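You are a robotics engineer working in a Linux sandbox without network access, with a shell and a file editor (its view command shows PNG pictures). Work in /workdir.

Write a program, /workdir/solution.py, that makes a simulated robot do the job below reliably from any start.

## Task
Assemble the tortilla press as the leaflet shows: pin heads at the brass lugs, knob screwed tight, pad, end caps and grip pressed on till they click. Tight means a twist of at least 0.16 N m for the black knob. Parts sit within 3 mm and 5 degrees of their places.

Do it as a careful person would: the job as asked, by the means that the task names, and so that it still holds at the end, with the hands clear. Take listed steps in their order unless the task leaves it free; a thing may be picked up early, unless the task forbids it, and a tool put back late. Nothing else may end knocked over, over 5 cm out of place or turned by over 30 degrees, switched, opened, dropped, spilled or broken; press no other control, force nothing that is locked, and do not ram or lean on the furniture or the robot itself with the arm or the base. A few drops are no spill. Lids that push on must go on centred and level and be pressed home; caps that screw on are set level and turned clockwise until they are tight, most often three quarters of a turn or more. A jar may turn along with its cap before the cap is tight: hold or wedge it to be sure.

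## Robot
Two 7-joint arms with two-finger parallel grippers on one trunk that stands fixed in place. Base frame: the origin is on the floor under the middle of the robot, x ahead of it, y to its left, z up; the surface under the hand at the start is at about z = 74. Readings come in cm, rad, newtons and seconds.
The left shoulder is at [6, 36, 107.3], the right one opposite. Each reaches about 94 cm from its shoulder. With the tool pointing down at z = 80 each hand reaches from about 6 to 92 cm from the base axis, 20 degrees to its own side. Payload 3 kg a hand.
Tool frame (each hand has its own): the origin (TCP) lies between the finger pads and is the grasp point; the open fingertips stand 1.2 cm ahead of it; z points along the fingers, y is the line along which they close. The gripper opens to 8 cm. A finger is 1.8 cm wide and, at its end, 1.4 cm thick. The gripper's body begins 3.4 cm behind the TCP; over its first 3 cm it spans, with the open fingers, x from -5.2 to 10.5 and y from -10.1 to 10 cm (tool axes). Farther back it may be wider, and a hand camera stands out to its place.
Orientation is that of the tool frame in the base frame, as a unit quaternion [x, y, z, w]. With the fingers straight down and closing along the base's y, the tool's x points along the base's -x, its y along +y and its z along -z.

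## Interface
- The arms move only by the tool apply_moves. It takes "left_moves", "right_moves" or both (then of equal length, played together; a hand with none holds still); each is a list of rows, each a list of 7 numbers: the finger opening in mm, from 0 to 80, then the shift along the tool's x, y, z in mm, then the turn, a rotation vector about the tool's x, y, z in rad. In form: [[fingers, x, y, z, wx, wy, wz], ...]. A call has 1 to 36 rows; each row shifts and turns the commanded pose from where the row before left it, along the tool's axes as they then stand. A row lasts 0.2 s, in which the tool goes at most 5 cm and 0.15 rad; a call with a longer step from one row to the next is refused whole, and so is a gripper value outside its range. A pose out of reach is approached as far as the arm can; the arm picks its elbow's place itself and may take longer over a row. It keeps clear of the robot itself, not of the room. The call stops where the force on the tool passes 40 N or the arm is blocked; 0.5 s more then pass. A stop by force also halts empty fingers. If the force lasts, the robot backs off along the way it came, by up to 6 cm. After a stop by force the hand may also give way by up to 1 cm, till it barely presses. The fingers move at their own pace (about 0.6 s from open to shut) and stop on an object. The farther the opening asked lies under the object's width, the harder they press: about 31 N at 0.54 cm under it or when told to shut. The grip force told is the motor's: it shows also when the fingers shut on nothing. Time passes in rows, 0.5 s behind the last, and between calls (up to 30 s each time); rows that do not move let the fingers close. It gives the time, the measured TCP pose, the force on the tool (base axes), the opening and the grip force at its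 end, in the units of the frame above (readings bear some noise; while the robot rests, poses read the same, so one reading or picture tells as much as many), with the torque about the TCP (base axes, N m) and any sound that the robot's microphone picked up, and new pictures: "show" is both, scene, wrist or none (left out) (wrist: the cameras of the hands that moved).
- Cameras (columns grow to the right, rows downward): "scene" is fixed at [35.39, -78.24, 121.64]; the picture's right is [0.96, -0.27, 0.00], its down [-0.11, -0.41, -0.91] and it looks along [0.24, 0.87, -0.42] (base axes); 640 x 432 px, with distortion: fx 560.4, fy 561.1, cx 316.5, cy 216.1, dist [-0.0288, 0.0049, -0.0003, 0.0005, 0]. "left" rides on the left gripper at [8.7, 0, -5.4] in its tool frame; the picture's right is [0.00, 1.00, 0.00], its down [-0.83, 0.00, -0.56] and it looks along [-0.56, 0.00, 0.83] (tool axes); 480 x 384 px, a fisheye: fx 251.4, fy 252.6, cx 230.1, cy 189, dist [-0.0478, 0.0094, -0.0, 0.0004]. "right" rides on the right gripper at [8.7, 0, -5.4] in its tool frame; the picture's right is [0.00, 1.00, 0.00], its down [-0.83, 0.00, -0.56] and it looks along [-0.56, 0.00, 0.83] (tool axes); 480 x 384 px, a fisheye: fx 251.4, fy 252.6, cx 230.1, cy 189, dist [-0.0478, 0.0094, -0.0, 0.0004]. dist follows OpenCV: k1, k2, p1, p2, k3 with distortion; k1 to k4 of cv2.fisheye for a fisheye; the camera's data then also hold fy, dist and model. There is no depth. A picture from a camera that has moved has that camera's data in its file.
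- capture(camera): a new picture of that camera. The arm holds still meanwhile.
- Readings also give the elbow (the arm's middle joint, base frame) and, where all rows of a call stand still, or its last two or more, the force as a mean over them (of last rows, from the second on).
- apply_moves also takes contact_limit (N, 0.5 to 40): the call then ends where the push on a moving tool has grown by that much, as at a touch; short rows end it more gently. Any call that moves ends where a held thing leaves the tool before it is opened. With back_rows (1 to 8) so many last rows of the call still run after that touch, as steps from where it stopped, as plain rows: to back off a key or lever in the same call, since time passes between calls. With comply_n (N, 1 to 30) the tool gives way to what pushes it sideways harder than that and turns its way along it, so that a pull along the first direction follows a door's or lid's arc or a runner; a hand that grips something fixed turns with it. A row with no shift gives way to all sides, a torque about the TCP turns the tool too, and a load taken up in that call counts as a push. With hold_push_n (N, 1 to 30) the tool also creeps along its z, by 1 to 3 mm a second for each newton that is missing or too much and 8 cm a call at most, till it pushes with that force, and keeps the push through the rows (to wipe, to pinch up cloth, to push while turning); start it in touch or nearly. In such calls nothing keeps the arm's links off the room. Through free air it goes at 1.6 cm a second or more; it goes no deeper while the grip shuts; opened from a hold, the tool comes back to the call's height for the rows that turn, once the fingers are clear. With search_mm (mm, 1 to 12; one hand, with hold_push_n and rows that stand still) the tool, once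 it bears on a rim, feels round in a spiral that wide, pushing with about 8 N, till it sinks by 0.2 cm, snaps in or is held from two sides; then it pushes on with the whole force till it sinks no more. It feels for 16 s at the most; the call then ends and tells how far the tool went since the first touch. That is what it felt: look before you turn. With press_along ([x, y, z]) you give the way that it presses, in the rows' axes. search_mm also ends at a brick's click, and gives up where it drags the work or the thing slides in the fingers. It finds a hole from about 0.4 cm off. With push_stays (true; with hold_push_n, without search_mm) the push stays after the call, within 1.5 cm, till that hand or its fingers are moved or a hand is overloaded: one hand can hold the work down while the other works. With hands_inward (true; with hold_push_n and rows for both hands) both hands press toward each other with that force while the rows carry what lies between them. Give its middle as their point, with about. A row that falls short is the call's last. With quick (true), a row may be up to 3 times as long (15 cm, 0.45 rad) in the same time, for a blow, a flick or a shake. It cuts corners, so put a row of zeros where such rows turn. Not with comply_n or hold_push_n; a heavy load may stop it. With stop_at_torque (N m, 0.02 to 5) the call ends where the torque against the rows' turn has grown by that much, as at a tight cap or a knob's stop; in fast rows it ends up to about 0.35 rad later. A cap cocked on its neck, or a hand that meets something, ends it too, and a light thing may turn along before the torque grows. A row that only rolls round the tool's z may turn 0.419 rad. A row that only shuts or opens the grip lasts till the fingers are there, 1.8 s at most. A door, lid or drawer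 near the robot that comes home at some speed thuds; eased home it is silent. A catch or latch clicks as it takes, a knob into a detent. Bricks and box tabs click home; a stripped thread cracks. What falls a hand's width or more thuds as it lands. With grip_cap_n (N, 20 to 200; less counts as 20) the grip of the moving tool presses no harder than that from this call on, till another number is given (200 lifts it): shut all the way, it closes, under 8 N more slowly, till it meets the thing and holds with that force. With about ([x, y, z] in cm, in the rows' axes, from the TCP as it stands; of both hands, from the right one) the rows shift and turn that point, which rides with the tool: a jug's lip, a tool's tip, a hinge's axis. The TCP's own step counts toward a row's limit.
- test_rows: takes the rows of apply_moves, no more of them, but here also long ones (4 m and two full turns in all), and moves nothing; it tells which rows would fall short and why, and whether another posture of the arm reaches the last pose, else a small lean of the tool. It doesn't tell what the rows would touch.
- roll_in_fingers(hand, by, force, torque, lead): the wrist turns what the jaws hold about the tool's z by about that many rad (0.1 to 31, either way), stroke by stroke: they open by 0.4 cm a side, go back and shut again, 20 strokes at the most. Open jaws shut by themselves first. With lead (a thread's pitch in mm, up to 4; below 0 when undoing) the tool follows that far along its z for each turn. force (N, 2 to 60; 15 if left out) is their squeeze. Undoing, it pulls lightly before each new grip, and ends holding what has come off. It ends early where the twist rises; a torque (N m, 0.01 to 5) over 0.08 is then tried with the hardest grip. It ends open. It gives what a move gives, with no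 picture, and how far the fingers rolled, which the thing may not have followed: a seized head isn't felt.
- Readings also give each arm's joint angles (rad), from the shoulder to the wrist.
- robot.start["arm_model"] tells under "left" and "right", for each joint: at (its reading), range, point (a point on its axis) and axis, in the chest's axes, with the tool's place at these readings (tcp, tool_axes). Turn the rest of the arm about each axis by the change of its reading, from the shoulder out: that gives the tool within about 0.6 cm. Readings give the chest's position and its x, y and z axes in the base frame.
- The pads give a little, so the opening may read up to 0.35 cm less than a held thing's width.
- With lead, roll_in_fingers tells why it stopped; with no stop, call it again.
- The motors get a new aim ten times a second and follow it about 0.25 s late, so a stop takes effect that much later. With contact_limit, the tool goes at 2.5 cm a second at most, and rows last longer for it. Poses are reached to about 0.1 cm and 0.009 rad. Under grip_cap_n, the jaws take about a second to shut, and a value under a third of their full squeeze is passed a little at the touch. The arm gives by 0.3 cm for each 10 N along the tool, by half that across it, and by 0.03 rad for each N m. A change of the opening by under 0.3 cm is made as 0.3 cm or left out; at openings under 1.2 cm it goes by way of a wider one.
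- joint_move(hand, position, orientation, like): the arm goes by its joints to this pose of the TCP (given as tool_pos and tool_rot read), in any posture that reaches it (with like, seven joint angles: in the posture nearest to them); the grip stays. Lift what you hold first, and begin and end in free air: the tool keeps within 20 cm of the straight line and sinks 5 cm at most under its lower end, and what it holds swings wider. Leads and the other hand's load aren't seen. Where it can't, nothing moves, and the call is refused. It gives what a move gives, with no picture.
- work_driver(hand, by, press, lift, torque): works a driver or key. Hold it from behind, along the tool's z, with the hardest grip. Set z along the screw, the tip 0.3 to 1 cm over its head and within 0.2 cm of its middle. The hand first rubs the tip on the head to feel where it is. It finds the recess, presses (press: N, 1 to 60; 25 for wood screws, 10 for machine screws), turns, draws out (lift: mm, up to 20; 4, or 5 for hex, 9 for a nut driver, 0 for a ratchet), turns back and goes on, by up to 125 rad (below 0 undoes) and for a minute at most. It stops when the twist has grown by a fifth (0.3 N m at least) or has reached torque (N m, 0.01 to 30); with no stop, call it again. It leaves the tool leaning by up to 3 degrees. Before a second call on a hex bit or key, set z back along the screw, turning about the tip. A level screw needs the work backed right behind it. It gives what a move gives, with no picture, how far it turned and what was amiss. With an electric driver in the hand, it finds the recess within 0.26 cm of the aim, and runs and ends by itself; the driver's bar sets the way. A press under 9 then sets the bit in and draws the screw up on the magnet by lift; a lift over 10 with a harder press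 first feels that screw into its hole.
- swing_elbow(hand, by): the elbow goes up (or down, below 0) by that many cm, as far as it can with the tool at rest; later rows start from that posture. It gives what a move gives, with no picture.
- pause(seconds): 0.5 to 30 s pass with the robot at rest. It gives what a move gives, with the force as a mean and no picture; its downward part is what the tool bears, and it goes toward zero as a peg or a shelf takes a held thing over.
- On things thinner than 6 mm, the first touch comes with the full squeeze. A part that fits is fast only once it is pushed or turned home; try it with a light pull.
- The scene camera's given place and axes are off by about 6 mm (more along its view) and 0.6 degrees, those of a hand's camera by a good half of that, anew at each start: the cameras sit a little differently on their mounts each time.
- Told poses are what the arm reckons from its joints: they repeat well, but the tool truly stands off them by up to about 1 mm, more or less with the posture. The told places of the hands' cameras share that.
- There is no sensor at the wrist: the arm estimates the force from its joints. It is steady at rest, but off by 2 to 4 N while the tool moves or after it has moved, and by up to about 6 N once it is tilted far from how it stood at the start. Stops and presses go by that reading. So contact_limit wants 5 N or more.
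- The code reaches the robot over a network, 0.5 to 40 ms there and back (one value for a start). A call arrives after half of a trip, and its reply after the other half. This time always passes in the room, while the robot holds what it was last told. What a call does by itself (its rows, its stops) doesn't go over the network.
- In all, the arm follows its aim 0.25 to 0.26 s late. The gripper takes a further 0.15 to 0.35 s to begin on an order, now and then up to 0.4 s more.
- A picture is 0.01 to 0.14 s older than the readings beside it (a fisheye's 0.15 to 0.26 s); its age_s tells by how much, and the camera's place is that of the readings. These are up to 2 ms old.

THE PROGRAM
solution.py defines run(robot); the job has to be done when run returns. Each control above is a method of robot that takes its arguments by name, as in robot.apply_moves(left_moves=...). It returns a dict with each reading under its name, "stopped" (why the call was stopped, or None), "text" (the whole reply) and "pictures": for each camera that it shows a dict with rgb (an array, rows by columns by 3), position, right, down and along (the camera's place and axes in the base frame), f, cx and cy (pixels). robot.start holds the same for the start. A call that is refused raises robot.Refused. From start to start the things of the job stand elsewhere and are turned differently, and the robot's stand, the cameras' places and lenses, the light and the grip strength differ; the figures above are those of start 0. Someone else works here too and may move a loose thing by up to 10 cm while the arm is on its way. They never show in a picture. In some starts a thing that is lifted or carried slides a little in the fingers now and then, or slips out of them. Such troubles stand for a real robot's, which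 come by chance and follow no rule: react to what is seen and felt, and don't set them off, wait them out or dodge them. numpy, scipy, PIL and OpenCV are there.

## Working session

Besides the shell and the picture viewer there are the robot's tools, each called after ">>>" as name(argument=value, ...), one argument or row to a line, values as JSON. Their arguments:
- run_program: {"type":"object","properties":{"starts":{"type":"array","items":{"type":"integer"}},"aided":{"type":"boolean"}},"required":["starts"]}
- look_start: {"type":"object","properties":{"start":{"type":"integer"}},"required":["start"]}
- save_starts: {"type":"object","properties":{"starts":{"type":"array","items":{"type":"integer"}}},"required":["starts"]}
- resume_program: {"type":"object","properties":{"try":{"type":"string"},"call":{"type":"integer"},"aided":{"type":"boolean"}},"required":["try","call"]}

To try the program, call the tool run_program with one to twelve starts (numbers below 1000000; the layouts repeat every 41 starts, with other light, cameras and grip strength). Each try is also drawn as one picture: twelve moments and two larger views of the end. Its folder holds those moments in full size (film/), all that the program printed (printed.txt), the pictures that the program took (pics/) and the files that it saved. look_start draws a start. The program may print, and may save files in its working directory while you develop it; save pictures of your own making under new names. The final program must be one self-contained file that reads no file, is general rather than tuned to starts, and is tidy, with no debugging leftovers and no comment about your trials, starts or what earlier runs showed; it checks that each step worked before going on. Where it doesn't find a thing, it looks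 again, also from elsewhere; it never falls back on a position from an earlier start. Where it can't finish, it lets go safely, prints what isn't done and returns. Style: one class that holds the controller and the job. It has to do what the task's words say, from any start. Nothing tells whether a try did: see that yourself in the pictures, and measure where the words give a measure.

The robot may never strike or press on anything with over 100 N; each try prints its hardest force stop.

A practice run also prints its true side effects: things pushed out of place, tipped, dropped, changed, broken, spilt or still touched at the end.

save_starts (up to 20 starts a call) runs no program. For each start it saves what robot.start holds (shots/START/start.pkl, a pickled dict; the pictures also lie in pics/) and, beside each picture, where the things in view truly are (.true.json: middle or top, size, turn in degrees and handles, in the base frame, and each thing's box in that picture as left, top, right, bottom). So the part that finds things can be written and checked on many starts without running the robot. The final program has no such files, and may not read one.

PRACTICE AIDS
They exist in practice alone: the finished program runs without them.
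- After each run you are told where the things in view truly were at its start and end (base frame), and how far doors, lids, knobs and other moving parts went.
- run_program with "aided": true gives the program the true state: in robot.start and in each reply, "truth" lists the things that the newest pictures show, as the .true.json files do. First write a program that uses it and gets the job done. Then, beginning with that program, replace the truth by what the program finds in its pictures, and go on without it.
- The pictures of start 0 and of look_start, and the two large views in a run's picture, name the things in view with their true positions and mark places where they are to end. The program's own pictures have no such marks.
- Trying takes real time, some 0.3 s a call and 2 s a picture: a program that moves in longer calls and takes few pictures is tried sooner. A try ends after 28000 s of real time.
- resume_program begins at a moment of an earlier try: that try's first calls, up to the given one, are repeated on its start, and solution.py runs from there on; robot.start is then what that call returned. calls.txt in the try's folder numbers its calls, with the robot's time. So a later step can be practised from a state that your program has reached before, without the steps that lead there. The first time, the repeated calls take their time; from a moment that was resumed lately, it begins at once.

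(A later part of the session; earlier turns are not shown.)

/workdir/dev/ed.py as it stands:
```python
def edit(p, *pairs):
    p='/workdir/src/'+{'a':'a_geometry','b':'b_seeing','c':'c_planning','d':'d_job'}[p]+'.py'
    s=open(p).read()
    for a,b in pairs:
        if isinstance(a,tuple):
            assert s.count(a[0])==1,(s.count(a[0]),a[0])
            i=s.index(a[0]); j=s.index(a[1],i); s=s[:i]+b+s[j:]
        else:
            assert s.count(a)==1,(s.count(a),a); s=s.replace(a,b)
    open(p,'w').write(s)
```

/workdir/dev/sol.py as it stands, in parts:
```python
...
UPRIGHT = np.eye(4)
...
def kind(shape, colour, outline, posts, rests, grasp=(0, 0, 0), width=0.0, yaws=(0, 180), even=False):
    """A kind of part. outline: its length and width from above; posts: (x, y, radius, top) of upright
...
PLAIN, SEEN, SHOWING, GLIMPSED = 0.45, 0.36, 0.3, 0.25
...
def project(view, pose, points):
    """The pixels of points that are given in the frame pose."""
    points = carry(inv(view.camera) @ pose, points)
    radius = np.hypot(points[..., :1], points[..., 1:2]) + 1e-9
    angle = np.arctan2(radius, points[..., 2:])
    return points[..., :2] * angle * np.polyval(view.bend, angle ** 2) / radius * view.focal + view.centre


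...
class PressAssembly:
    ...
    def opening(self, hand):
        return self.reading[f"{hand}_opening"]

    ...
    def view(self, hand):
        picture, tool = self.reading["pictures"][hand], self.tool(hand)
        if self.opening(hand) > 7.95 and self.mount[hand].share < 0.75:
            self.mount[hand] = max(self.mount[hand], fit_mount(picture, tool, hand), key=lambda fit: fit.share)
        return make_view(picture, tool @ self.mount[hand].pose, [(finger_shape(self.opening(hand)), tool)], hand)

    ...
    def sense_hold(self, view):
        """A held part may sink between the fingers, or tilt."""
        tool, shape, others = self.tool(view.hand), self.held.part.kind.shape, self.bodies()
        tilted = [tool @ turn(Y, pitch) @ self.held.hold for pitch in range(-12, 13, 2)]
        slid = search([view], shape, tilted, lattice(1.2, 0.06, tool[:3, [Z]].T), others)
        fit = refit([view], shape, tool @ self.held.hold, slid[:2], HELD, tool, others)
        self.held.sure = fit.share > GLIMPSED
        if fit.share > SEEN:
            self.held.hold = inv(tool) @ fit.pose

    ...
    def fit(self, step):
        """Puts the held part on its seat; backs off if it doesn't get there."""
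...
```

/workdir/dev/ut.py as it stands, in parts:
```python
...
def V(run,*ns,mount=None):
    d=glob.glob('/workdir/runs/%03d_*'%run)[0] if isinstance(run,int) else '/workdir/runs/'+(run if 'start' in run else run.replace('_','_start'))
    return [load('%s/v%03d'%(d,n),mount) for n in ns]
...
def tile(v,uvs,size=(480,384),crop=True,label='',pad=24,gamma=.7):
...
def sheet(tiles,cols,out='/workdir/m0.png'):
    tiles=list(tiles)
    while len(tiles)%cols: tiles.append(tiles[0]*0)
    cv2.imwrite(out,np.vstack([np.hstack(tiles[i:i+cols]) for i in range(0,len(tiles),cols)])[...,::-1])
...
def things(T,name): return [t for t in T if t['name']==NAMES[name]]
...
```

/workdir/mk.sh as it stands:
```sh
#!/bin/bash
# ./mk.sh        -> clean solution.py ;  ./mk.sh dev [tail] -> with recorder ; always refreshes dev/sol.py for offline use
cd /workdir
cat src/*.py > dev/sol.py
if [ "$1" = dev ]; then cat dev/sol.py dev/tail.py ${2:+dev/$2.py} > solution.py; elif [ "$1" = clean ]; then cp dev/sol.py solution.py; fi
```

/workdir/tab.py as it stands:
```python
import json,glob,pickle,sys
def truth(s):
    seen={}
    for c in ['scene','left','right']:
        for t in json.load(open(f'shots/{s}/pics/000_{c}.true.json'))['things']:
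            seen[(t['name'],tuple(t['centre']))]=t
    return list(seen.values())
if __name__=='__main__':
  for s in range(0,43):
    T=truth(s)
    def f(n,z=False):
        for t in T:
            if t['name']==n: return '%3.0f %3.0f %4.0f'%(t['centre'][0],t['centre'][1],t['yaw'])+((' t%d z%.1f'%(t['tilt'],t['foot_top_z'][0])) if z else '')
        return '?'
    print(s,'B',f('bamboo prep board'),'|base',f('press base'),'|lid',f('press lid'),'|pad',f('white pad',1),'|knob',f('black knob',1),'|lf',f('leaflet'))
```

```bash
cd /workdir; ./py - <<'E'
from ed import edit
edit('d',
('''        self.held.sure = fit.share > GLIMPSED
''','''        self.held.sure = fit.share > GLIMPSED and abs(self.opening(view.hand) - self.held.part.kind.width) < 0.15
'''))
E
./mk.sh lib; ./lg 036_23 1 9999 150 | awk '/TESTDROP grip/{f=1} f' | grep "find grip\|locate grip\|survey" | head -8; ./py - <<'E'
from ut import *
vs=V('036_23',158,159,160,161)
T=[t for v in vs for t in things(v.truth,'grip')][0]; c=np.array(T['centre'])
sheet([tile(v,project(v,UPRIGHT,c+np.array([[-7,-7,0],[7,7,0],[7,-7,0],[-7,7,0]])),size=(300,260)) for v in vs],4)
E
```

```text
 > locate grip @881
 find grip v163 | share 0.45 at [57.14 4.04 77.67] h 93 up 0.96 err [ 3.64 18.36 -1.23] dyaw 16.3 tilt 124
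 find grip v165 | share 0.61 at [50.56 -2.8 80.27] h 96 up 0.90 err [-2.94 11.51 1.37] dyaw 15.5 tilt 124
 find grip v167
 > survey @914
 find grip v170 | share 0.57 at [ 54.56 -13.81 76.7 ] h 66 up 1.00 err [ 1.07 0.5 -2.2 ] dyaw -13.4 tilt 124
 > locate grip @943
 find grip v174 | share 0.36 at [50.31 -5.8 79.8 ] h -98 up 0.96 err [-3.19 8.49 0.9 ] dyaw -174.9 tilt 124
```

View /workdir/m0.png

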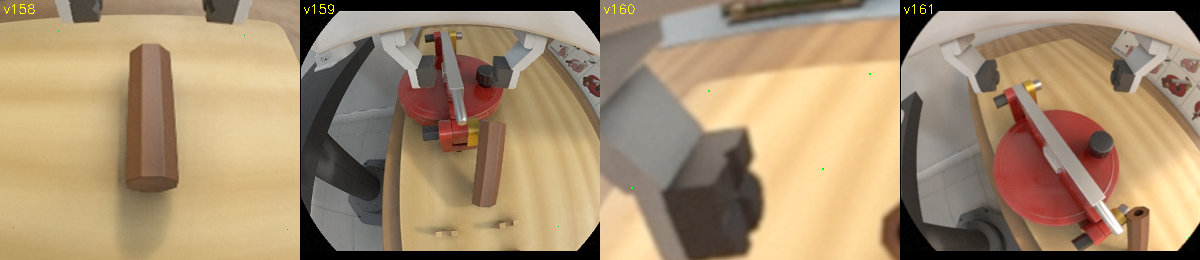

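```bash
cd /workdir && wc -l src/*.py && cat mk.sh
```

```text
  261 src/a_geometry.py
  249 src/b_seeing.py
  238 src/c_planning.py
  742 src/d_job.py
 1490 total
#!/bin/bash
# ./mk.sh        -> clean solution.py ;  ./mk.sh dev [tail] -> with recorder ; always refreshes dev/sol.py for offline use
cd /workdir
cat src/*.py > dev/sol.py
if [ "$1" = dev ]; then cat dev/sol.py dev/tail.py ${2:+dev/$2.py} > solution.py; elif [ "$1" = clean ]; then cp dev/sol.py solution.py; fi
```

```bash
cd /workdir && cat src/a_geometry.py
```

```text
"""Assembles the tortilla press in the leaflet's order, guided by the two hand cameras.

Lengths are in cm and angles in degrees; a pose is a 4 x 4 matrix. Parts are found by fitting
their edges to the pictures. A step that goes wrong raises RuntimeError and is taken up again.
"""
from contextlib import suppress
from itertools import islice, product
from types import SimpleNamespace

import cv2
import numpy as np
from numpy.linalg import inv, norm
from scipy.spatial.transform import Rotation

X, Y, Z = range(3)


# ---------------------------------------------------------------- poses and solids

def unit(v):
    return v / (norm(v, axis=-1, keepdims=True) + 1e-12)


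def shift(x=0.0, y=0.0, z=0.0):
    pose = np.eye(4)
    pose[:3, 3] = x, y, z
    return pose


def twist(vector):
    """The pose made of a shift and a rotation vector in rad."""
    pose = shift(*vector[:3])
    pose[:3, :3] = Rotation.from_rotvec(vector[3:]).as_matrix()
    return pose


def untwist(pose):
    return np.r_[pose[:3, 3], Rotation.from_matrix(pose[:3, :3]).as_rotvec()]


def turn(axis, degrees):
    return twist(np.eye(6)[3 + axis] * np.radians(degrees))


def carry(pose, points):
    """Points of a frame in its parent's; a stack of poses gives a stack of point sets."""
    return np.asarray(points) @ pose[..., :3, :3].swapaxes(-1, -2) + (pose[:3, 3] if pose.ndim == 2 else pose[..., None, :3, 3])


def heading(pose):
    return np.degrees(np.arctan2(-pose[..., 0, 1], pose[..., 1, 1]))


def azimuth(way):
    return np.degrees(np.arctan2(way[..., Y], way[..., X]))


def level(pose, height):
    """An upright pose over the same spot that is turned the same way."""
    return shift(*pose[:2, 3], height) @ turn(Z, heading(pose))


def apart(a, b):
    return norm(a[:2, 3] - b[:2, 3])


def circle(radius, n, centre=(0, 0), phase=0.0):
    angles = (np.arange(n) + phase) * 2 * np.pi / n
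    return np.array(centre) + radius * np.column_stack([np.cos(angles), np.sin(angles)])


def loft(axis, *sections):
    """A convex solid through (height, outline) sections that are stacked along an axis."""
    return np.array([np.insert(np.array(outline, float), axis, h, axis=1) for h, outline in sections])


def rectangle(x0, x1, y0, y1):
    return [(x0, y0), (x1, y0), (x1, y1), (x0, y1)]


def prism(axis, outline, low, high):
    return loft(axis, (low, outline), (high, outline))


def box(x0, x1, y0, y1, z0, z1):
    return prism(Z, rectangle(x0, x1, y0, y1), z0, z1)


def lathe(axis, profile, n=24, centre=(0, 0)):
    return loft(axis, *[(h, circle(radius, n, centre)) for h, radius in profile])


def ring(axis, height, facing, radius, centre=(0, 0), n=16):
    """A round mark on a face, such as the rim of a hole."""
    return loft(axis, (height + 0.03 * facing, circle(radius, n, centre)))[0], np.eye(3)[axis] * facing


def make_shape(solids, rings=(), step=0.25):
    """Points along all edges, with the faces that meet there, and the solids' bounding planes. Very long edges
    count less, or they would drown out a part's ends."""
    edges, planes = [], []
    for index, solid in enumerate(solids):
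        following = np.roll(solid, -1, axis=1)
        middles = (solid[:-1] + following[1:]) / 2
        sides = unit(np.cross(following[1:] - solid[:-1], solid[1:] - following[:-1]))
        sides *= np.sign(((middles - solid.mean((0, 1))) * sides).sum(-1))[..., None]
        end = unit(np.cross(solid[0, 1] - solid[0, 0], solid[0, 2] - solid[0, 1]))
        end *= np.sign(end @ (solid[-1, 0] - solid[0, 0]))
        faces = np.concatenate([0 * sides[:1] - end, sides, 0 * sides[:1] + end])
        edges += [(solid, following, faces[:-1], faces[1:], index),
                  (solid[:-1], solid[1:], sides, np.roll(sides, 1, axis=1), index)]
        normals = np.vstack([-end, end, sides.reshape(-1, 3)])
        planes.append((normals, (normals * np.vstack([solid[0, 0], solid[-1, 0], middles.reshape(-1, 3)])).sum(1)))
    edges += [(rim, np.roll(rim, -1, axis=0), 0 * rim + facing, 0 * rim + facing, -1) for rim, facing in rings]
    start, stop, front, back = (np.vstack([edge[k].reshape(-1, 3) for edge in edges]) for k in range(4))
    owner = np.concatenate([np.full(edge[0].size // 3, edge[4]) for edge in edges])
    length = norm(stop - start, axis=1)
    count = np.maximum(1, np.round(length / step)).astype(int)
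    of = np.repeat(np.arange(len(start)), count)
    along = np.concatenate([(np.arange(n) + 0.5) / n for n in count])
    centre = (start.min(0) + start.max(0)) / 2
    return SimpleNamespace(
        points=start[of] + (stop - start)[of] * along[:, None], tangent=unit(stop - start)[of],
        length=(length / count)[of], stress=np.where(length > 15, 0.25, 1)[of], front=front[of], back=back[of], owner=owner[of],
        crease=(((front * back).sum(1) < 0.8) | (owner < 0))[of], planes=planes, solids=solids, rings=rings, corners=start,
        centre=centre, radius=norm(start - centre, axis=1).max())


def hidden(shape, points, eye, owner=None, grow=0.02):
    """Which of the points the shape hides from the eye; all in the shape's own frame."""
    result = np.zeros(len(points), bool)
    if (norm(np.cross(unit(points - eye), shape.centre - eye), axis=1) < shape.radius + grow).any():
        for index, (normals, offsets) in enumerate(shape.planes):
            rate = (eye - points) @ normals.T + 1e-9
            crossing = (offsets + grow - points @ normals.T) / rate
            enters, leaves = np.where(rate < 0, crossing, 0).max(1, initial=0), np.where(rate > 0, crossing, 1).min(1, initial=1)
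            result |= (enters < leaves) & (owner != index)
    return result


def finger_shape(opening):
    """Both fingers in the tool frame."""
    def section(side, inner, outer):
        return rectangle(-0.9, 0.9, side * (opening / 2 + inner), side * (opening / 2 + outer))
    pieces = (-0.6, (0, 1.45), 0.9, (0, 1.45)), (-2.2, (1.7, 3), -0.6, (0.7, 1.7)), (-3.4, (1.7, 3.1), -2.2, (1.7, 3))
    return make_shape([loft(Z, (low, section(side, *below)), (high, section(side, *above)))
                       for side in (-1, 1) for low, below, high, above in pieces], step=0.6)


# The edges of the open fingers that stand out best in the hand's own camera.
FINGER_EDGES = make_shape([], [(np.array(ends) * [1, side, 1], unit(np.array([1, 0, -1]))) for side in (-1, 1) for ends in (
    [(0.9, 4.12, 0.89), (0.9, 5.31, 0.89)], [(0.9, 4.91, -0.45), (0.9, 4.91, 0.75)], [(0.9, 5.42, -0.4), (0.9, 5.42, 0.75)],
    [(-0.86, 4.12, -0.59), (-0.86, 4.72, -0.59)], [(-0.66, 4.82, -0.59), (0.7, 4.82, -0.59)])])


# ---------------------------------------------------------------- the kit

TABLE, BOARD = 74.0, 75.4                # heights of the table top and of the board's top
BOARD_HALF = np.array([18.0, 41.0])
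SLAB = make_shape([box(-18, 18, -41, 41, TABLE - BOARD, 0)], step=1.0)
LUG, LUG_SIDE = 10.4, 2.12               # a lug's distance from the base's middle, and its outer face
SHORT, TALL = shift(-LUG, 0, 3.85), shift(LUG, 0, 6.6)
STUD = (-2.0, -5.2)
UPRIGHT = np.eye(4)
DOWN = turn(Y, 180)                      # the tool pointing down, its camera toward -x
FLIPS = np.array([DOWN, turn(Z, 180) @ DOWN])

# How a part's colour stands out from wood, as weights of log(G), log(R/G) and log(G/B).
RED, BLACK, WHITE = (0, 2.5, 0), (-1.3, -1.3, -0.4), (1, -1, -3)
STEEL, BROWN = (0, -2, -4), (-2, 3, 0)


def lugs_shape():
    solids, rings = [box(LUG - 0.75, LUG + 0.75, -0.86, 0.86, 2.15, 5.77)], []
    for x, _, z in (SHORT[:3, 3], TALL[:3, 3]):
        solids.append(box(np.sign(x) * 8, x + np.sign(x) * 1.18, -LUG_SIDE, LUG_SIDE, 1.2, 2.15))
        arch = [(x - 1.18, 2.15), (x + 1.18, 2.15), *circle(1.18, 24, (x, z + 0.03))[:13]]
        for side in (-1, 1):
            solids.append(prism(Y, arch, side * 0.86, side * LUG_SIDE))
            rings += [ring(Y, side * LUG_SIDE, side, 0.43, (x, z)), ring(Y, side * 0.86, -side, 0.43, (x, z))]
    return make_shape(solids, rings)


LUGS, DISC = lugs_shape(), make_shape([lathe(Z, [(1.2, 8.49), (2.15, 8.49)], 72)], [ring(Z, 2.38, 1, 8.23, n=72)])


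def lid_shape():
    solids = [lathe(Z, [(0, 8.46), (0.76, 8.46)], 72), lathe(Z, [(0.76, 7.42), (1, 7.42)], 72),
              box(-7, 7, -0.8, 0.8, 1, 2.75), box(1 - LUG, -7, -0.8, 0.8, 1, 2.18),
              prism(Y, circle(1.1, 24, (-LUG, 1.45)), -0.8, 0.8), lathe(Z, [(1, 0.3), (2.15, 0.3)], 16, STUD)]
    solids += [box(x - 0.22, x + 0.22, -0.8, 0.8, 2.75, 3.0) for x in (-2.33, 1.35)]
    return make_shape(solids, [ring(Y, side * 0.8, side, 0.43, (-LUG, 1.45)) for side in (-1, 1)])


def kind(shape, colour, outline, posts, rests, grasp=(0, 0, 0), width=0.0, yaws=(0, 180), even=False):
    """A kind of part. outline: its length and width from above; posts: (x, y, radius, top) of upright
    cylinders that hold it; rests: (height, roll, pitch) of the ways it may lie, the wanted one first;
    grasp: where the TCP takes it, width: the opening then, and yaws: the hand's turns on it, the best
    first; even: whether it is the same for all those turns."""
    return SimpleNamespace(
        shape=shape, colour=np.array(colour, np.float32), outline=outline, posts=np.array(posts, float), width=width,
        rests=[shift(z=height) @ turn(X, roll) @ turn(Y, pitch) for height, roll, pitch in rests], even=even,
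        grasps=np.array([shift(*grasp) @ turn(Z, yaw) @ DOWN for yaw in yaws]))


KINDS = {
    "base": kind(make_shape(LUGS.solids + DISC.solids, LUGS.rings + DISC.rings), STEEL, (16, 16),
                 [(0, 0, 8.5, 2.4)] + [(x, y, 1.7, z + 1.2) for x, _, z in (SHORT[:3, 3], TALL[:3, 3]) for y in (-1, 1)],
                 [(0, 0, 0)]),
    "lid": kind(lid_shape(), RED, (16, 16), [(0, 0, 8.5, 1)] + [(x, 0, 1.3, 3) for x in np.linspace(-LUG, 6, 6)],
                [(0, 0, 0)], (-0.6, 0, 2.3), 1.6),
    "pin": kind(make_shape([lathe(X, [(-1.12, 0.78), (-0.98, 0.89), (0, 0.89)]), lathe(X, [(0, 0.35), (5.33, 0.35), (5.77, 0.18)])]),
                STEEL, (7.4, 1.2), [(-0.5, 0, 1.1, 0.9), (2, 0, 0.8, 0.4), (4.8, 0, 1, 0.4)],
                [(1.6, 0, 0), (0.9, 0, 5.6)], (-0.95, 0, 0.62), 1.7),
    "cap": kind(make_shape([prism(X, circle(0.89, 6), -0.88, 0.88)], [ring(X, 0.88, 1, 0.4)], 0.15),
                BLACK, (2.1, 2.1), [(0, 0, 1.3, 0.8)], [(0.8, 0, 0), (0.9, 0, 90), (0.9, 0, -90)],
                (-0.15, 0, 0.68), 1.72, (180,)),
    "pad": kind(make_shape([box(-1.5, 1.5, -1.15, 1.15, 1.25, 1.8), box(-1.5, 1.5, -1.15, -0.85, 0, 1.25),
                            box(-1.5, 1.5, 0.85, 1.15, 0, 1.25)], step=0.2),
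                WHITE, (3, 3), [(0, 0, 1.9, 1.8)], [(0, 0, 0), (1.15, 90, 0), (1.8, 180, 0), (1.5, 0, 90)],
                (0, 0, 1.7), 2.25, even=True),
    "knob": kind(make_shape([lathe(Z, [(0.8, 1.55), (2.58, 1.55), (2.8, 1.4)]), lathe(Z, [(0, 1.0), (0.8, 1.0)])],
                            [ring(Z, 0, -1, 0.35)]),
                 BLACK, (3.4, 3.4), [(0, 0, 1.7, 2.8)], [(0, 0, 0), (1.57, 90, 0), (2.8, 180, 0)],
                 (0, 0, 2.0), 3.17, range(0, 360, 45), even=True),
    "lever": kind(make_shape([box(-7.4, 11.4, -0.8, 0.8, -0.8, 0.8), lathe(X, [(-11.4, 0.3), (-11, 0.55), (-7.4, 0.55)])],
                             [ring(Y, side * 0.8, side, 0.43, (LUG, 0)) for side in (-1, 1)]),
                  STEEL, (23, 1.8), [(x, 0, 1.1, 0.8) for x in np.linspace(-10.6, 10.6, 13)], [(0.8, 0, 0), (0.8, 90, 0)],
                  (3.0, 0, 0.55), 1.58),
    "grip": kind(make_shape([prism(X, circle(1.407, 8, phase=0.5), -4.25, 4.25)], [ring(X, 4.25, 1, 0.6)]),
                 BROWN, (8.8, 2.8), [(x, 0, 1.5, 1.3) for x in (-3.2, -1.1, 1.1, 3.2)], [(1.3, 0, 0), (4.25, 0, 90), (4.25, 0, -90)],
                 (0.5, 0, 0.3), 2.57),
}
CRADLE = np.array([(1.0, 0, 1.2, 0.2), (4.3, 0, 1.2, 0.2)])     # the posts on which a pin waits


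def step(name, host, seat, way, entry, joint):
    """A step of the leaflet: the part goes along way, in its own axes, to the seat on its host. It first meets
    the host entry cm before that; joint is that place. seat and joint are in the base's frame."""
    return SimpleNamespace(name=name, kind=KINDS[name], host=host, seat=seat, way=np.array(way), entry=entry, joint=joint)


def hinge(lug, roll):
    """The steps for a pin and its cap. Both are rolled about their axis, which keeps the fingers off the lid's rim."""
    return [step("pin", "base", lug @ shift(y=-LUG_SIDE) @ turn(Y, roll) @ turn(Z, 90), AHEAD, 5.8, lug),
            step("cap", "base", lug @ shift(0, 3.51, -0.07) @ turn(Y, roll) @ turn(Z, -90), AHEAD, 1.05, lug)]


AHEAD, BELOW = (1, 0, 0), (0, 0, -1)
LID, LEVER = shift(z=2.4), shift(z=6.6)
STEPS = [step("lid", "base", LID, BELOW, 2.3, SHORT),
         *hinge(SHORT, -7),
         step("pad", "lid", LID @ shift(-0.5, 0, 1.48), BELOW, 1.55, LID @ shift(-0.5, 0, 2.7)),
         step("knob", "lid", LID @ shift(*STUD, 1.45), BELOW, 0.6, LID @ shift(*STUD, 2)),
         step("lever", "base", LEVER, BELOW, 2.0, TALL),
         *hinge(TALL, 0),
         step("grip", "lever", LEVER @ shift(-11.65), AHEAD, 4.0, LEVER @ shift(-11.4))]
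PLAY = {"lid": (4, 0, 2.7), "lever": (-6, 0, 0.4)}      # the parts that can swing a little, and where to pinch them
BEHIND_HEAD = -9.9                       # how far before its seat a cap is when it has passed the pin's head
# How a second hand may stand behind the tall lugs; by leaning it makes room for the first.
BACKSTOPS = np.array([shift(LUG + 2.25, 0, 6.0) @ turn(X, roll) @ flip for roll in (0, -14, 14) for flip in FLIPS])
```

```bash
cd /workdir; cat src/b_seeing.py
```

```text
# ---------------------------------------------------------------- seeing

# How far a part may be from its guessed pose: cm along, then degrees about, three axes.
LYING, STANDING = (1, 1, 0.002, 0.01, 0.01, 8), (0.4, 0.4, 0.002, 0.01, 0.01, 0.6)
SWINGING, HELD = (0.2, 0.1, 0.002, 0.01, 0.01, 1.5), (0.03, 0.05, 0.3, 1, 3, 0.5)
LEANING = (1, 1, 0.7, 6, 6, 8)
# The share of its edges by which a part counts as found: beyond doubt, a small one, one on its seat, a big one.
PLAIN, SEEN, SHOWING, GLIMPSED = 0.45, 0.36, 0.3, 0.25


def make_view(picture, camera, screens, hand):
    """A hand camera's picture, ready for measuring. screens are the (shape, pose) pairs that stand in its way."""
    rgb = picture["rgb"].astype(np.float32)
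    red, green, blue = cv2.split(np.log(cv2.GaussianBlur(rgb, (0, 0), 0.8) + 6))
    return SimpleNamespace(
        camera=camera, focal=np.array([picture["f"], picture["fy"]]), bend=[*picture["dist"][::-1], 1],
        centre=np.array([picture["cx"], picture["cy"]]), tints=cv2.merge([green, red - green, green - blue]),
        tones=cv2.GaussianBlur(np.sqrt(rgb + 8) * 16, (0, 0), 0.6), screens=list(screens), hand=hand, flows={})


def project(view, pose, points):
    """The pixels of points that are given in the frame pose."""
    points = carry(inv(view.camera) @ pose, points)
    radius = np.hypot(points[..., :1], points[..., 1:2]) + 1e-9
    angle = np.arctan2(radius, points[..., 2:])
    return points[..., :2] * angle * np.polyval(view.bend, angle ** 2) / radius * view.focal + view.centre


def in_frame(view, pixels):
    """Which pixels lie in the lens's circle and clear of the gripper's body."""
    offset = pixels - view.centre
    return ((norm(offset, axis=-1) < 232) & (offset[..., 1] < 168 - offset[..., 0] ** 2 / 1000)
            & (pixels.min(-1) > 5) & (pixels[..., 0] < view.tones.shape[1] - 6))


def sample(image, pixels, how=cv2.INTER_LINEAR):
    return cv2.remap(image, pixels.astype(np.float32), None, how)


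def cover(view, bodies, margin):
    """A mask of the pixels that the placed shapes take up."""
    mask = np.zeros(view.tones.shape[:2], np.uint8)
    for shape, pose in bodies:
        pixels = project(view, pose, shape.points).clip(-2000, 2000).astype(np.int32)
        for solid in range(len(shape.planes)):
            cv2.fillConvexPoly(mask, cv2.convexHull(pixels[shape.owner == solid]), 1)
    return cv2.dilate(mask, np.ones((2 * margin + 1,) * 2, np.uint8))


def outline(view, shape, pose, others=()):
    """The edge points of a placed shape that a view shows, with their pixels, normals and weights."""
    eye = carry(inv(pose), view.camera[:3, 3])
    ray = unit(eye - shape.points)
    front, back = (ray * shape.front).sum(1), (ray * shape.back).sum(1)
    rim = front * back < 0
    index = np.flatnonzero(rim | (shape.crease & (np.minimum(front, back) > 0.15)))
    index = index[in_frame(view, project(view, pose, shape.points[index]))]
    index = index[~hidden(shape, shape.points[index], eye, shape.owner[index])]
    for other, other_pose in [*view.screens, *others]:
        relative = inv(other_pose) @ pose
        index = index[~hidden(other, carry(relative, shape.points[index]), carry(relative, eye), grow=0.06)]
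    points = shape.points[index]
    pixels = project(view, pose, points)
    stroke = project(view, pose, points + shape.tangent[index] * shape.length[index, None]) - pixels
    return SimpleNamespace(points=points, pixels=pixels, normals=unit(stroke[:, ::-1] * [-1, 1]),
                           weights=norm(stroke, axis=1) * shape.stress[index] * np.where(rim[index], 1, 0.5))


def agreement(view, pixels, normals, blur):
    """From -1 to 1: how clearly the picture has an edge with these normals at these pixels."""
    if blur not in view.flows:
        smooth = cv2.GaussianBlur(view.tones, (0, 0), blur)
        across, down = cv2.Sobel(smooth, -1, 1, 0), cv2.Sobel(smooth, -1, 0, 1)
        xx, yy, xy = (across * across).sum(2), (down * down).sum(2), (across * down).sum(2)
        view.flows[blur] = cv2.merge([xx - yy, 2 * xy]) / (xx + yy + 6 * np.median(xx + yy))[..., None]
    doubled = np.column_stack([normals[:, 0] ** 2 - normals[:, 1] ** 2, 2 * normals.prod(1)])
    return (sample(view.flows[blur], pixels) * doubled).sum(-1)


def snap(view, edge, reach):
    """How far along its normal each edge point finds the picture's edge, and how clear that is."""
    steps = np.arange(-reach - 1, reach + 1.1, 0.5)
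    line = edge.pixels[:, None] + steps[:, None] * edge.normals[:, None]
    beside = edge.normals[:, None, ::-1] * [-1, 1]
    profile = sum(sample(view.tones, line + k * beside, cv2.INTER_CUBIC) for k in (-1, 0, 1))
    slope = norm(profile[:, 2:] - profile[:, :-2], axis=2)
    before, here, after, steps = slope[:, :-2], slope[:, 1:-1], slope[:, 2:], steps[2:-2]
    merit = ((here >= before) & (here > after)) * np.sqrt(here) * np.exp(-(steps / reach) ** 2)
    best = np.arange(len(merit)), merit.argmax(1)
    offset = steps[best[1]] + (before - after)[best] / np.minimum((before - 2 * here + after)[best], -1e-3) / 4
    found = edge.pixels + offset[:, None] * edge.normals
    return offset, agreement(view, found[None], edge.normals, 0.7)[0].clip(0) * (merit[best] > 0)


def adjust(views, shape, place, spread, others=(), reaches=(6, 4, 3, 2, 2)):
    """Finds the values that lay a shape's edges on the pictures. place(values, k) is the shape's pose
    in view k; spread tells how far each value may plausibly lie from 0."""
    values, prior = np.zeros(len(spread)), np.diag(1 / np.square(spread))
    for reach in reaches:
        slopes, misses, weights = [np.zeros((0, len(spread)))], [[]], [[]]
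        for k, view in enumerate(views):
            edge = outline(view, shape, place(values, k), others)
            if len(edge.points):
                offset, clarity = snap(view, edge, reach)
                moved = [project(view, place(values + step, k), edge.points) for step in np.eye(len(values)) * 1e-4]
                slopes.append(((np.array(moved) - edge.pixels) * edge.normals).sum(2).T / 1e-4)
                misses.append(offset)
                weights.append(clarity * edge.weights / 12)
        slopes, misses, weights = np.vstack(slopes), np.concatenate(misses), np.concatenate(weights)
        change = np.zeros(len(values))
        for _ in range(5):
            trusted = slopes.T * weights / (1 + ((misses - slopes @ change) * 4 / reach) ** 2)
            change = np.linalg.solve(trusted @ slopes + prior, trusted @ misses - prior @ values)
        values += change
    return values


def judge(views, shape, pose, others=()):
    """A fit: the pose, the share of its edges that the pictures show, and the evidence for it."""
    found = length = 0.0
    for view in views:
        edge = outline(view, shape, pose, others)
        if len(edge.points):
            offset, clarity = snap(view, edge, 2)
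            found += edge.weights @ (clarity * np.exp(-offset ** 2 / 3))
            length += edge.weights.sum()
    return SimpleNamespace(pose=pose, share=found / (length + 15), evidence=found - 0.3 * length)


def refine(views, shape, pose, spread, pivot=None, others=()):
    """The fit near a pose. spread refers to the frame pivot, or else to the room's axes at the shape's middle."""
    pivot = shift(*carry(pose, shape.centre)) if pivot is None else pivot
    inner = inv(pivot) @ pose
    values = adjust(views, shape, lambda values, k: pivot @ twist(values) @ inner,
                    np.r_[spread[:3], np.radians(spread[3:])], others)
    return judge(views, shape, pivot @ twist(values) @ inner, others)


def refit(views, shape, pose, rivals, spread, pivot=None, others=(), margin=1.2):
    """The fit near a pose, unless one near a rival pose is better by a margin."""
    same, *moved = (refine(views, shape, start, spread, pivot, others) for start in (pose, *rivals))
    best = max(moved, key=lambda fit: fit.share)
    return best if best.share > max(margin * same.share, GLIMPSED) else same


def search(views, shape, poses, moves, others=()):
    """Each pose shifted by that of the moves which suits the pictures best; the most promising first."""
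    results = []
    for pose in poses:
        total, length = np.zeros(len(moves)), 15.0
        for view in views:
            edge = outline(view, shape, pose, others)
            if len(edge.points):
                slopes = np.array([project(view, shift(*step) @ pose, edge.points) - edge.pixels for step in np.eye(3) / 2])
                blur = np.clip(round(0.2 * np.median(norm(slopes, axis=2).max(0)), 0), 1, 2)
                total += agreement(view, edge.pixels + np.tensordot(moves * 2, slopes, 1), edge.normals, blur) @ edge.weights
                length += edge.weights.sum()
        results.append((total.max() / length, shift(*moves[total.argmax()]) @ pose))
    return [pose for _, pose in sorted(results, key=lambda result: -result[0])]


def lattice(reach, step, axes=np.eye(3)[:2]):
    """Shifts on a grid that some axes span."""
    ticks = np.arange(-round(reach / step), round(reach / step) + 1) * step
    return np.array(list(product(ticks, repeat=len(axes)))) @ axes


def hunt(views, shape, pose, others):
    """The likeliest pose of a shape that may have been pushed a little."""
    centre = shift(*pose[:3, 3])
    turned = [centre @ turn(Z, yaw) @ inv(centre) @ pose for yaw in (0, -1.5, 1.5, -3, 3, -4.5, 4.5)]
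    return search(views, shape, turned, lattice(1.2, 0.15), others)[0]


def fit_mount(picture, tool, hand):
    """How a camera truly sits in its tool's frame, judged by where it shows the open fingers."""
    told = np.eye(4)
    told[:3] = np.column_stack([picture[key] for key in ("right", "down", "along", "position")])
    views = [make_view(picture, inv(tool) @ told, [], hand)]
    rough = search(views, FINGER_EDGES, [UPRIGHT], lattice(1.3, 0.1, np.diag([1, 0.7, 1.1])))[0]
    fit = refine(views, FINGER_EDGES, rough, (0.3, 0.3, 0.3, 0.25, 0.25, 0.25), views[0].camera)
    return SimpleNamespace(pose=inv(fit.pose) @ views[0].camera, share=fit.share)


def spots(views, kind, frame, half, step, bodies=()):
    """The likeliest places for a kind of part in the plane of a frame, by its colour and size from above."""
    grid = np.stack(np.meshgrid(*(np.arange(-h, h, step) for h in half), [0], indexing="ij"), -1)[:, :, 0]
    total, weight = np.zeros((2, *grid.shape[:2]))
    for view in views:
        pixels = project(view, frame, grid)
        clear = in_frame(view, pixels) & (sample(cover(view, [*view.screens, *bodies], 2), pixels, cv2.INTER_NEAREST) == 0)
        if clear.any():
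            tint = sample(view.tints, pixels) @ kind.colour
            nearness = clear * (30 / norm(carry(frame, grid) - view.camera[:3, 3], axis=-1)) ** 6
            total += nearness * (tint - np.median(tint[clear]))
            weight += nearness
    known, top = (weight > 0).astype(np.float32), (total / (weight + 1e-9)).astype(np.float32)
    length, width = kind.outline
    band = np.clip(width / 2, 0.8, 2.5)
    ticks = step * np.arange(-(count := int((np.hypot(length, width) / 2 + band) / step)), count + 1)
    offsets = np.stack(np.meshgrid(ticks, ticks, [0], indexing="ij"), -1)[:, :, 0]
    best = np.full(top.shape, -9.0)
    for yaw in np.linspace(0, 180, 1 + int(min(2 * (length - width) / band, 45)), endpoint=False):
        u, v, _ = carry(turn(Z, -yaw), offsets).transpose(2, 0, 1)
        past_end, past_side = np.abs(u) - length / 2, np.abs(v) - width / 2
        outside = np.hypot(u, v) - width / 2 if length == width else np.maximum(past_end, past_side)
        sector = np.where(past_end > past_side, u > 0, 2 + (v > 0))
        zones = [(outside <= 0) & (outside > -2 * band)] + [(outside > 0) & (outside < band) & (sector == k) for k in range(4)]
        amounts, shares = (np.array([cv2.filter2D(image, -1, zone / zone.sum(), borderType=cv2.BORDER_CONSTANT) for zone in zones])
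                           for image in (top, known))
        means = amounts / np.maximum(shares, 0.3)
        best = np.maximum(best, (means[0] - (means[1:].max(0) + means[1:].mean(0)) / 2) * shares[0].clip(0, 0.6) / 0.6)
    size = 2 * int(min(max(width, 0.4 * length), 10) / step / 2 + 2) + 1
    peaks = [tuple(peak) for peak in np.argwhere(best == cv2.dilate(best, np.ones((size, size))))]
    return sorted(((best[peak], carry(frame, grid[peak])) for peak in peaks), key=lambda spot: -spot[0])


def settle(views, kind, point, ground, others=()):
    """The best fit of a part that lies about at a point, among all its ways to lie and turn."""
    shape, fits, size = kind.shape, [], min(kind.shape.radius, 15)
    eye = views[0].camera[:3, 3]
    for rest in kind.rests:
        centre = carry(rest, shape.centre)
        spot = shift(*eye + (point - eye) * (ground + centre - eye)[Z] / (point - eye)[Z])
        starts = [spot @ turn(Z, yaw) @ shift(*-centre) @ rest
                  for yaw in np.linspace(0, 360, int(max(18, 8 * size)), endpoint=False)]
        likely = search(views, shape, starts, lattice(1, 1 / 7) * (1.1 + 0.12 * size), others)
        fits += [refine(views, shape, pose, LYING, others=others) for pose in likely[:6 if size < 5 else 4]]
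        if kind.outline[0] > 2 * kind.outline[1] and abs(rest[Z, X]) < 0.5:
            best = max(fits, key=lambda fit: fit.evidence).pose
            spot, along = shift(*carry(best, shape.centre)[:2], ground + centre[Z]), unit(best[:3, X] * [1, 1, 0])
            ways = [spot @ turn(Z, azimuth(along) + yaw) @ shift(*-centre) @ rest for yaw in (0, 180)]
            ways = search(views, shape, ways, lattice(0.45 * size, 0.1, along[None]), others)
            fits += [refine(views, shape, pose, LYING, others=others) for pose in ways]
    return max(fits, key=lambda fit: fit.evidence)


def prop_up(views, shape, pose, others):
    """The best fit of a part that looks about like a pose in the first view, but may lie higher or lower, and lean."""
    centre = carry(pose, shape.centre)
    ray = views[0].camera[:3, 3] - centre
    leans = [UPRIGHT] + [turn(Z, yaw) @ turn(X, tilt) @ turn(Z, -yaw) for yaw in range(0, 360, 45) for tilt in (9, 19)]
    starts = [shift(*centre + ray / ray[Z] * rise) @ lean @ turn(Z, yaw) @ shift(*-centre) @ pose
              for rise, lean, yaw in product(np.arange(-2.8, 2.2, 0.7), leans, (0, 180))]
    likely = search(views, shape, starts, lattice(1, 0.2) * (0.5 + 0.1 * shape.radius), others)
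    fits = [refine(views, shape, pose, LEANING, others=others) for pose in likely[:6]]
    return max((refine(views, shape, fit.pose, LEANING, others=others) for fit in fits), key=lambda fit: fit.evidence)
```

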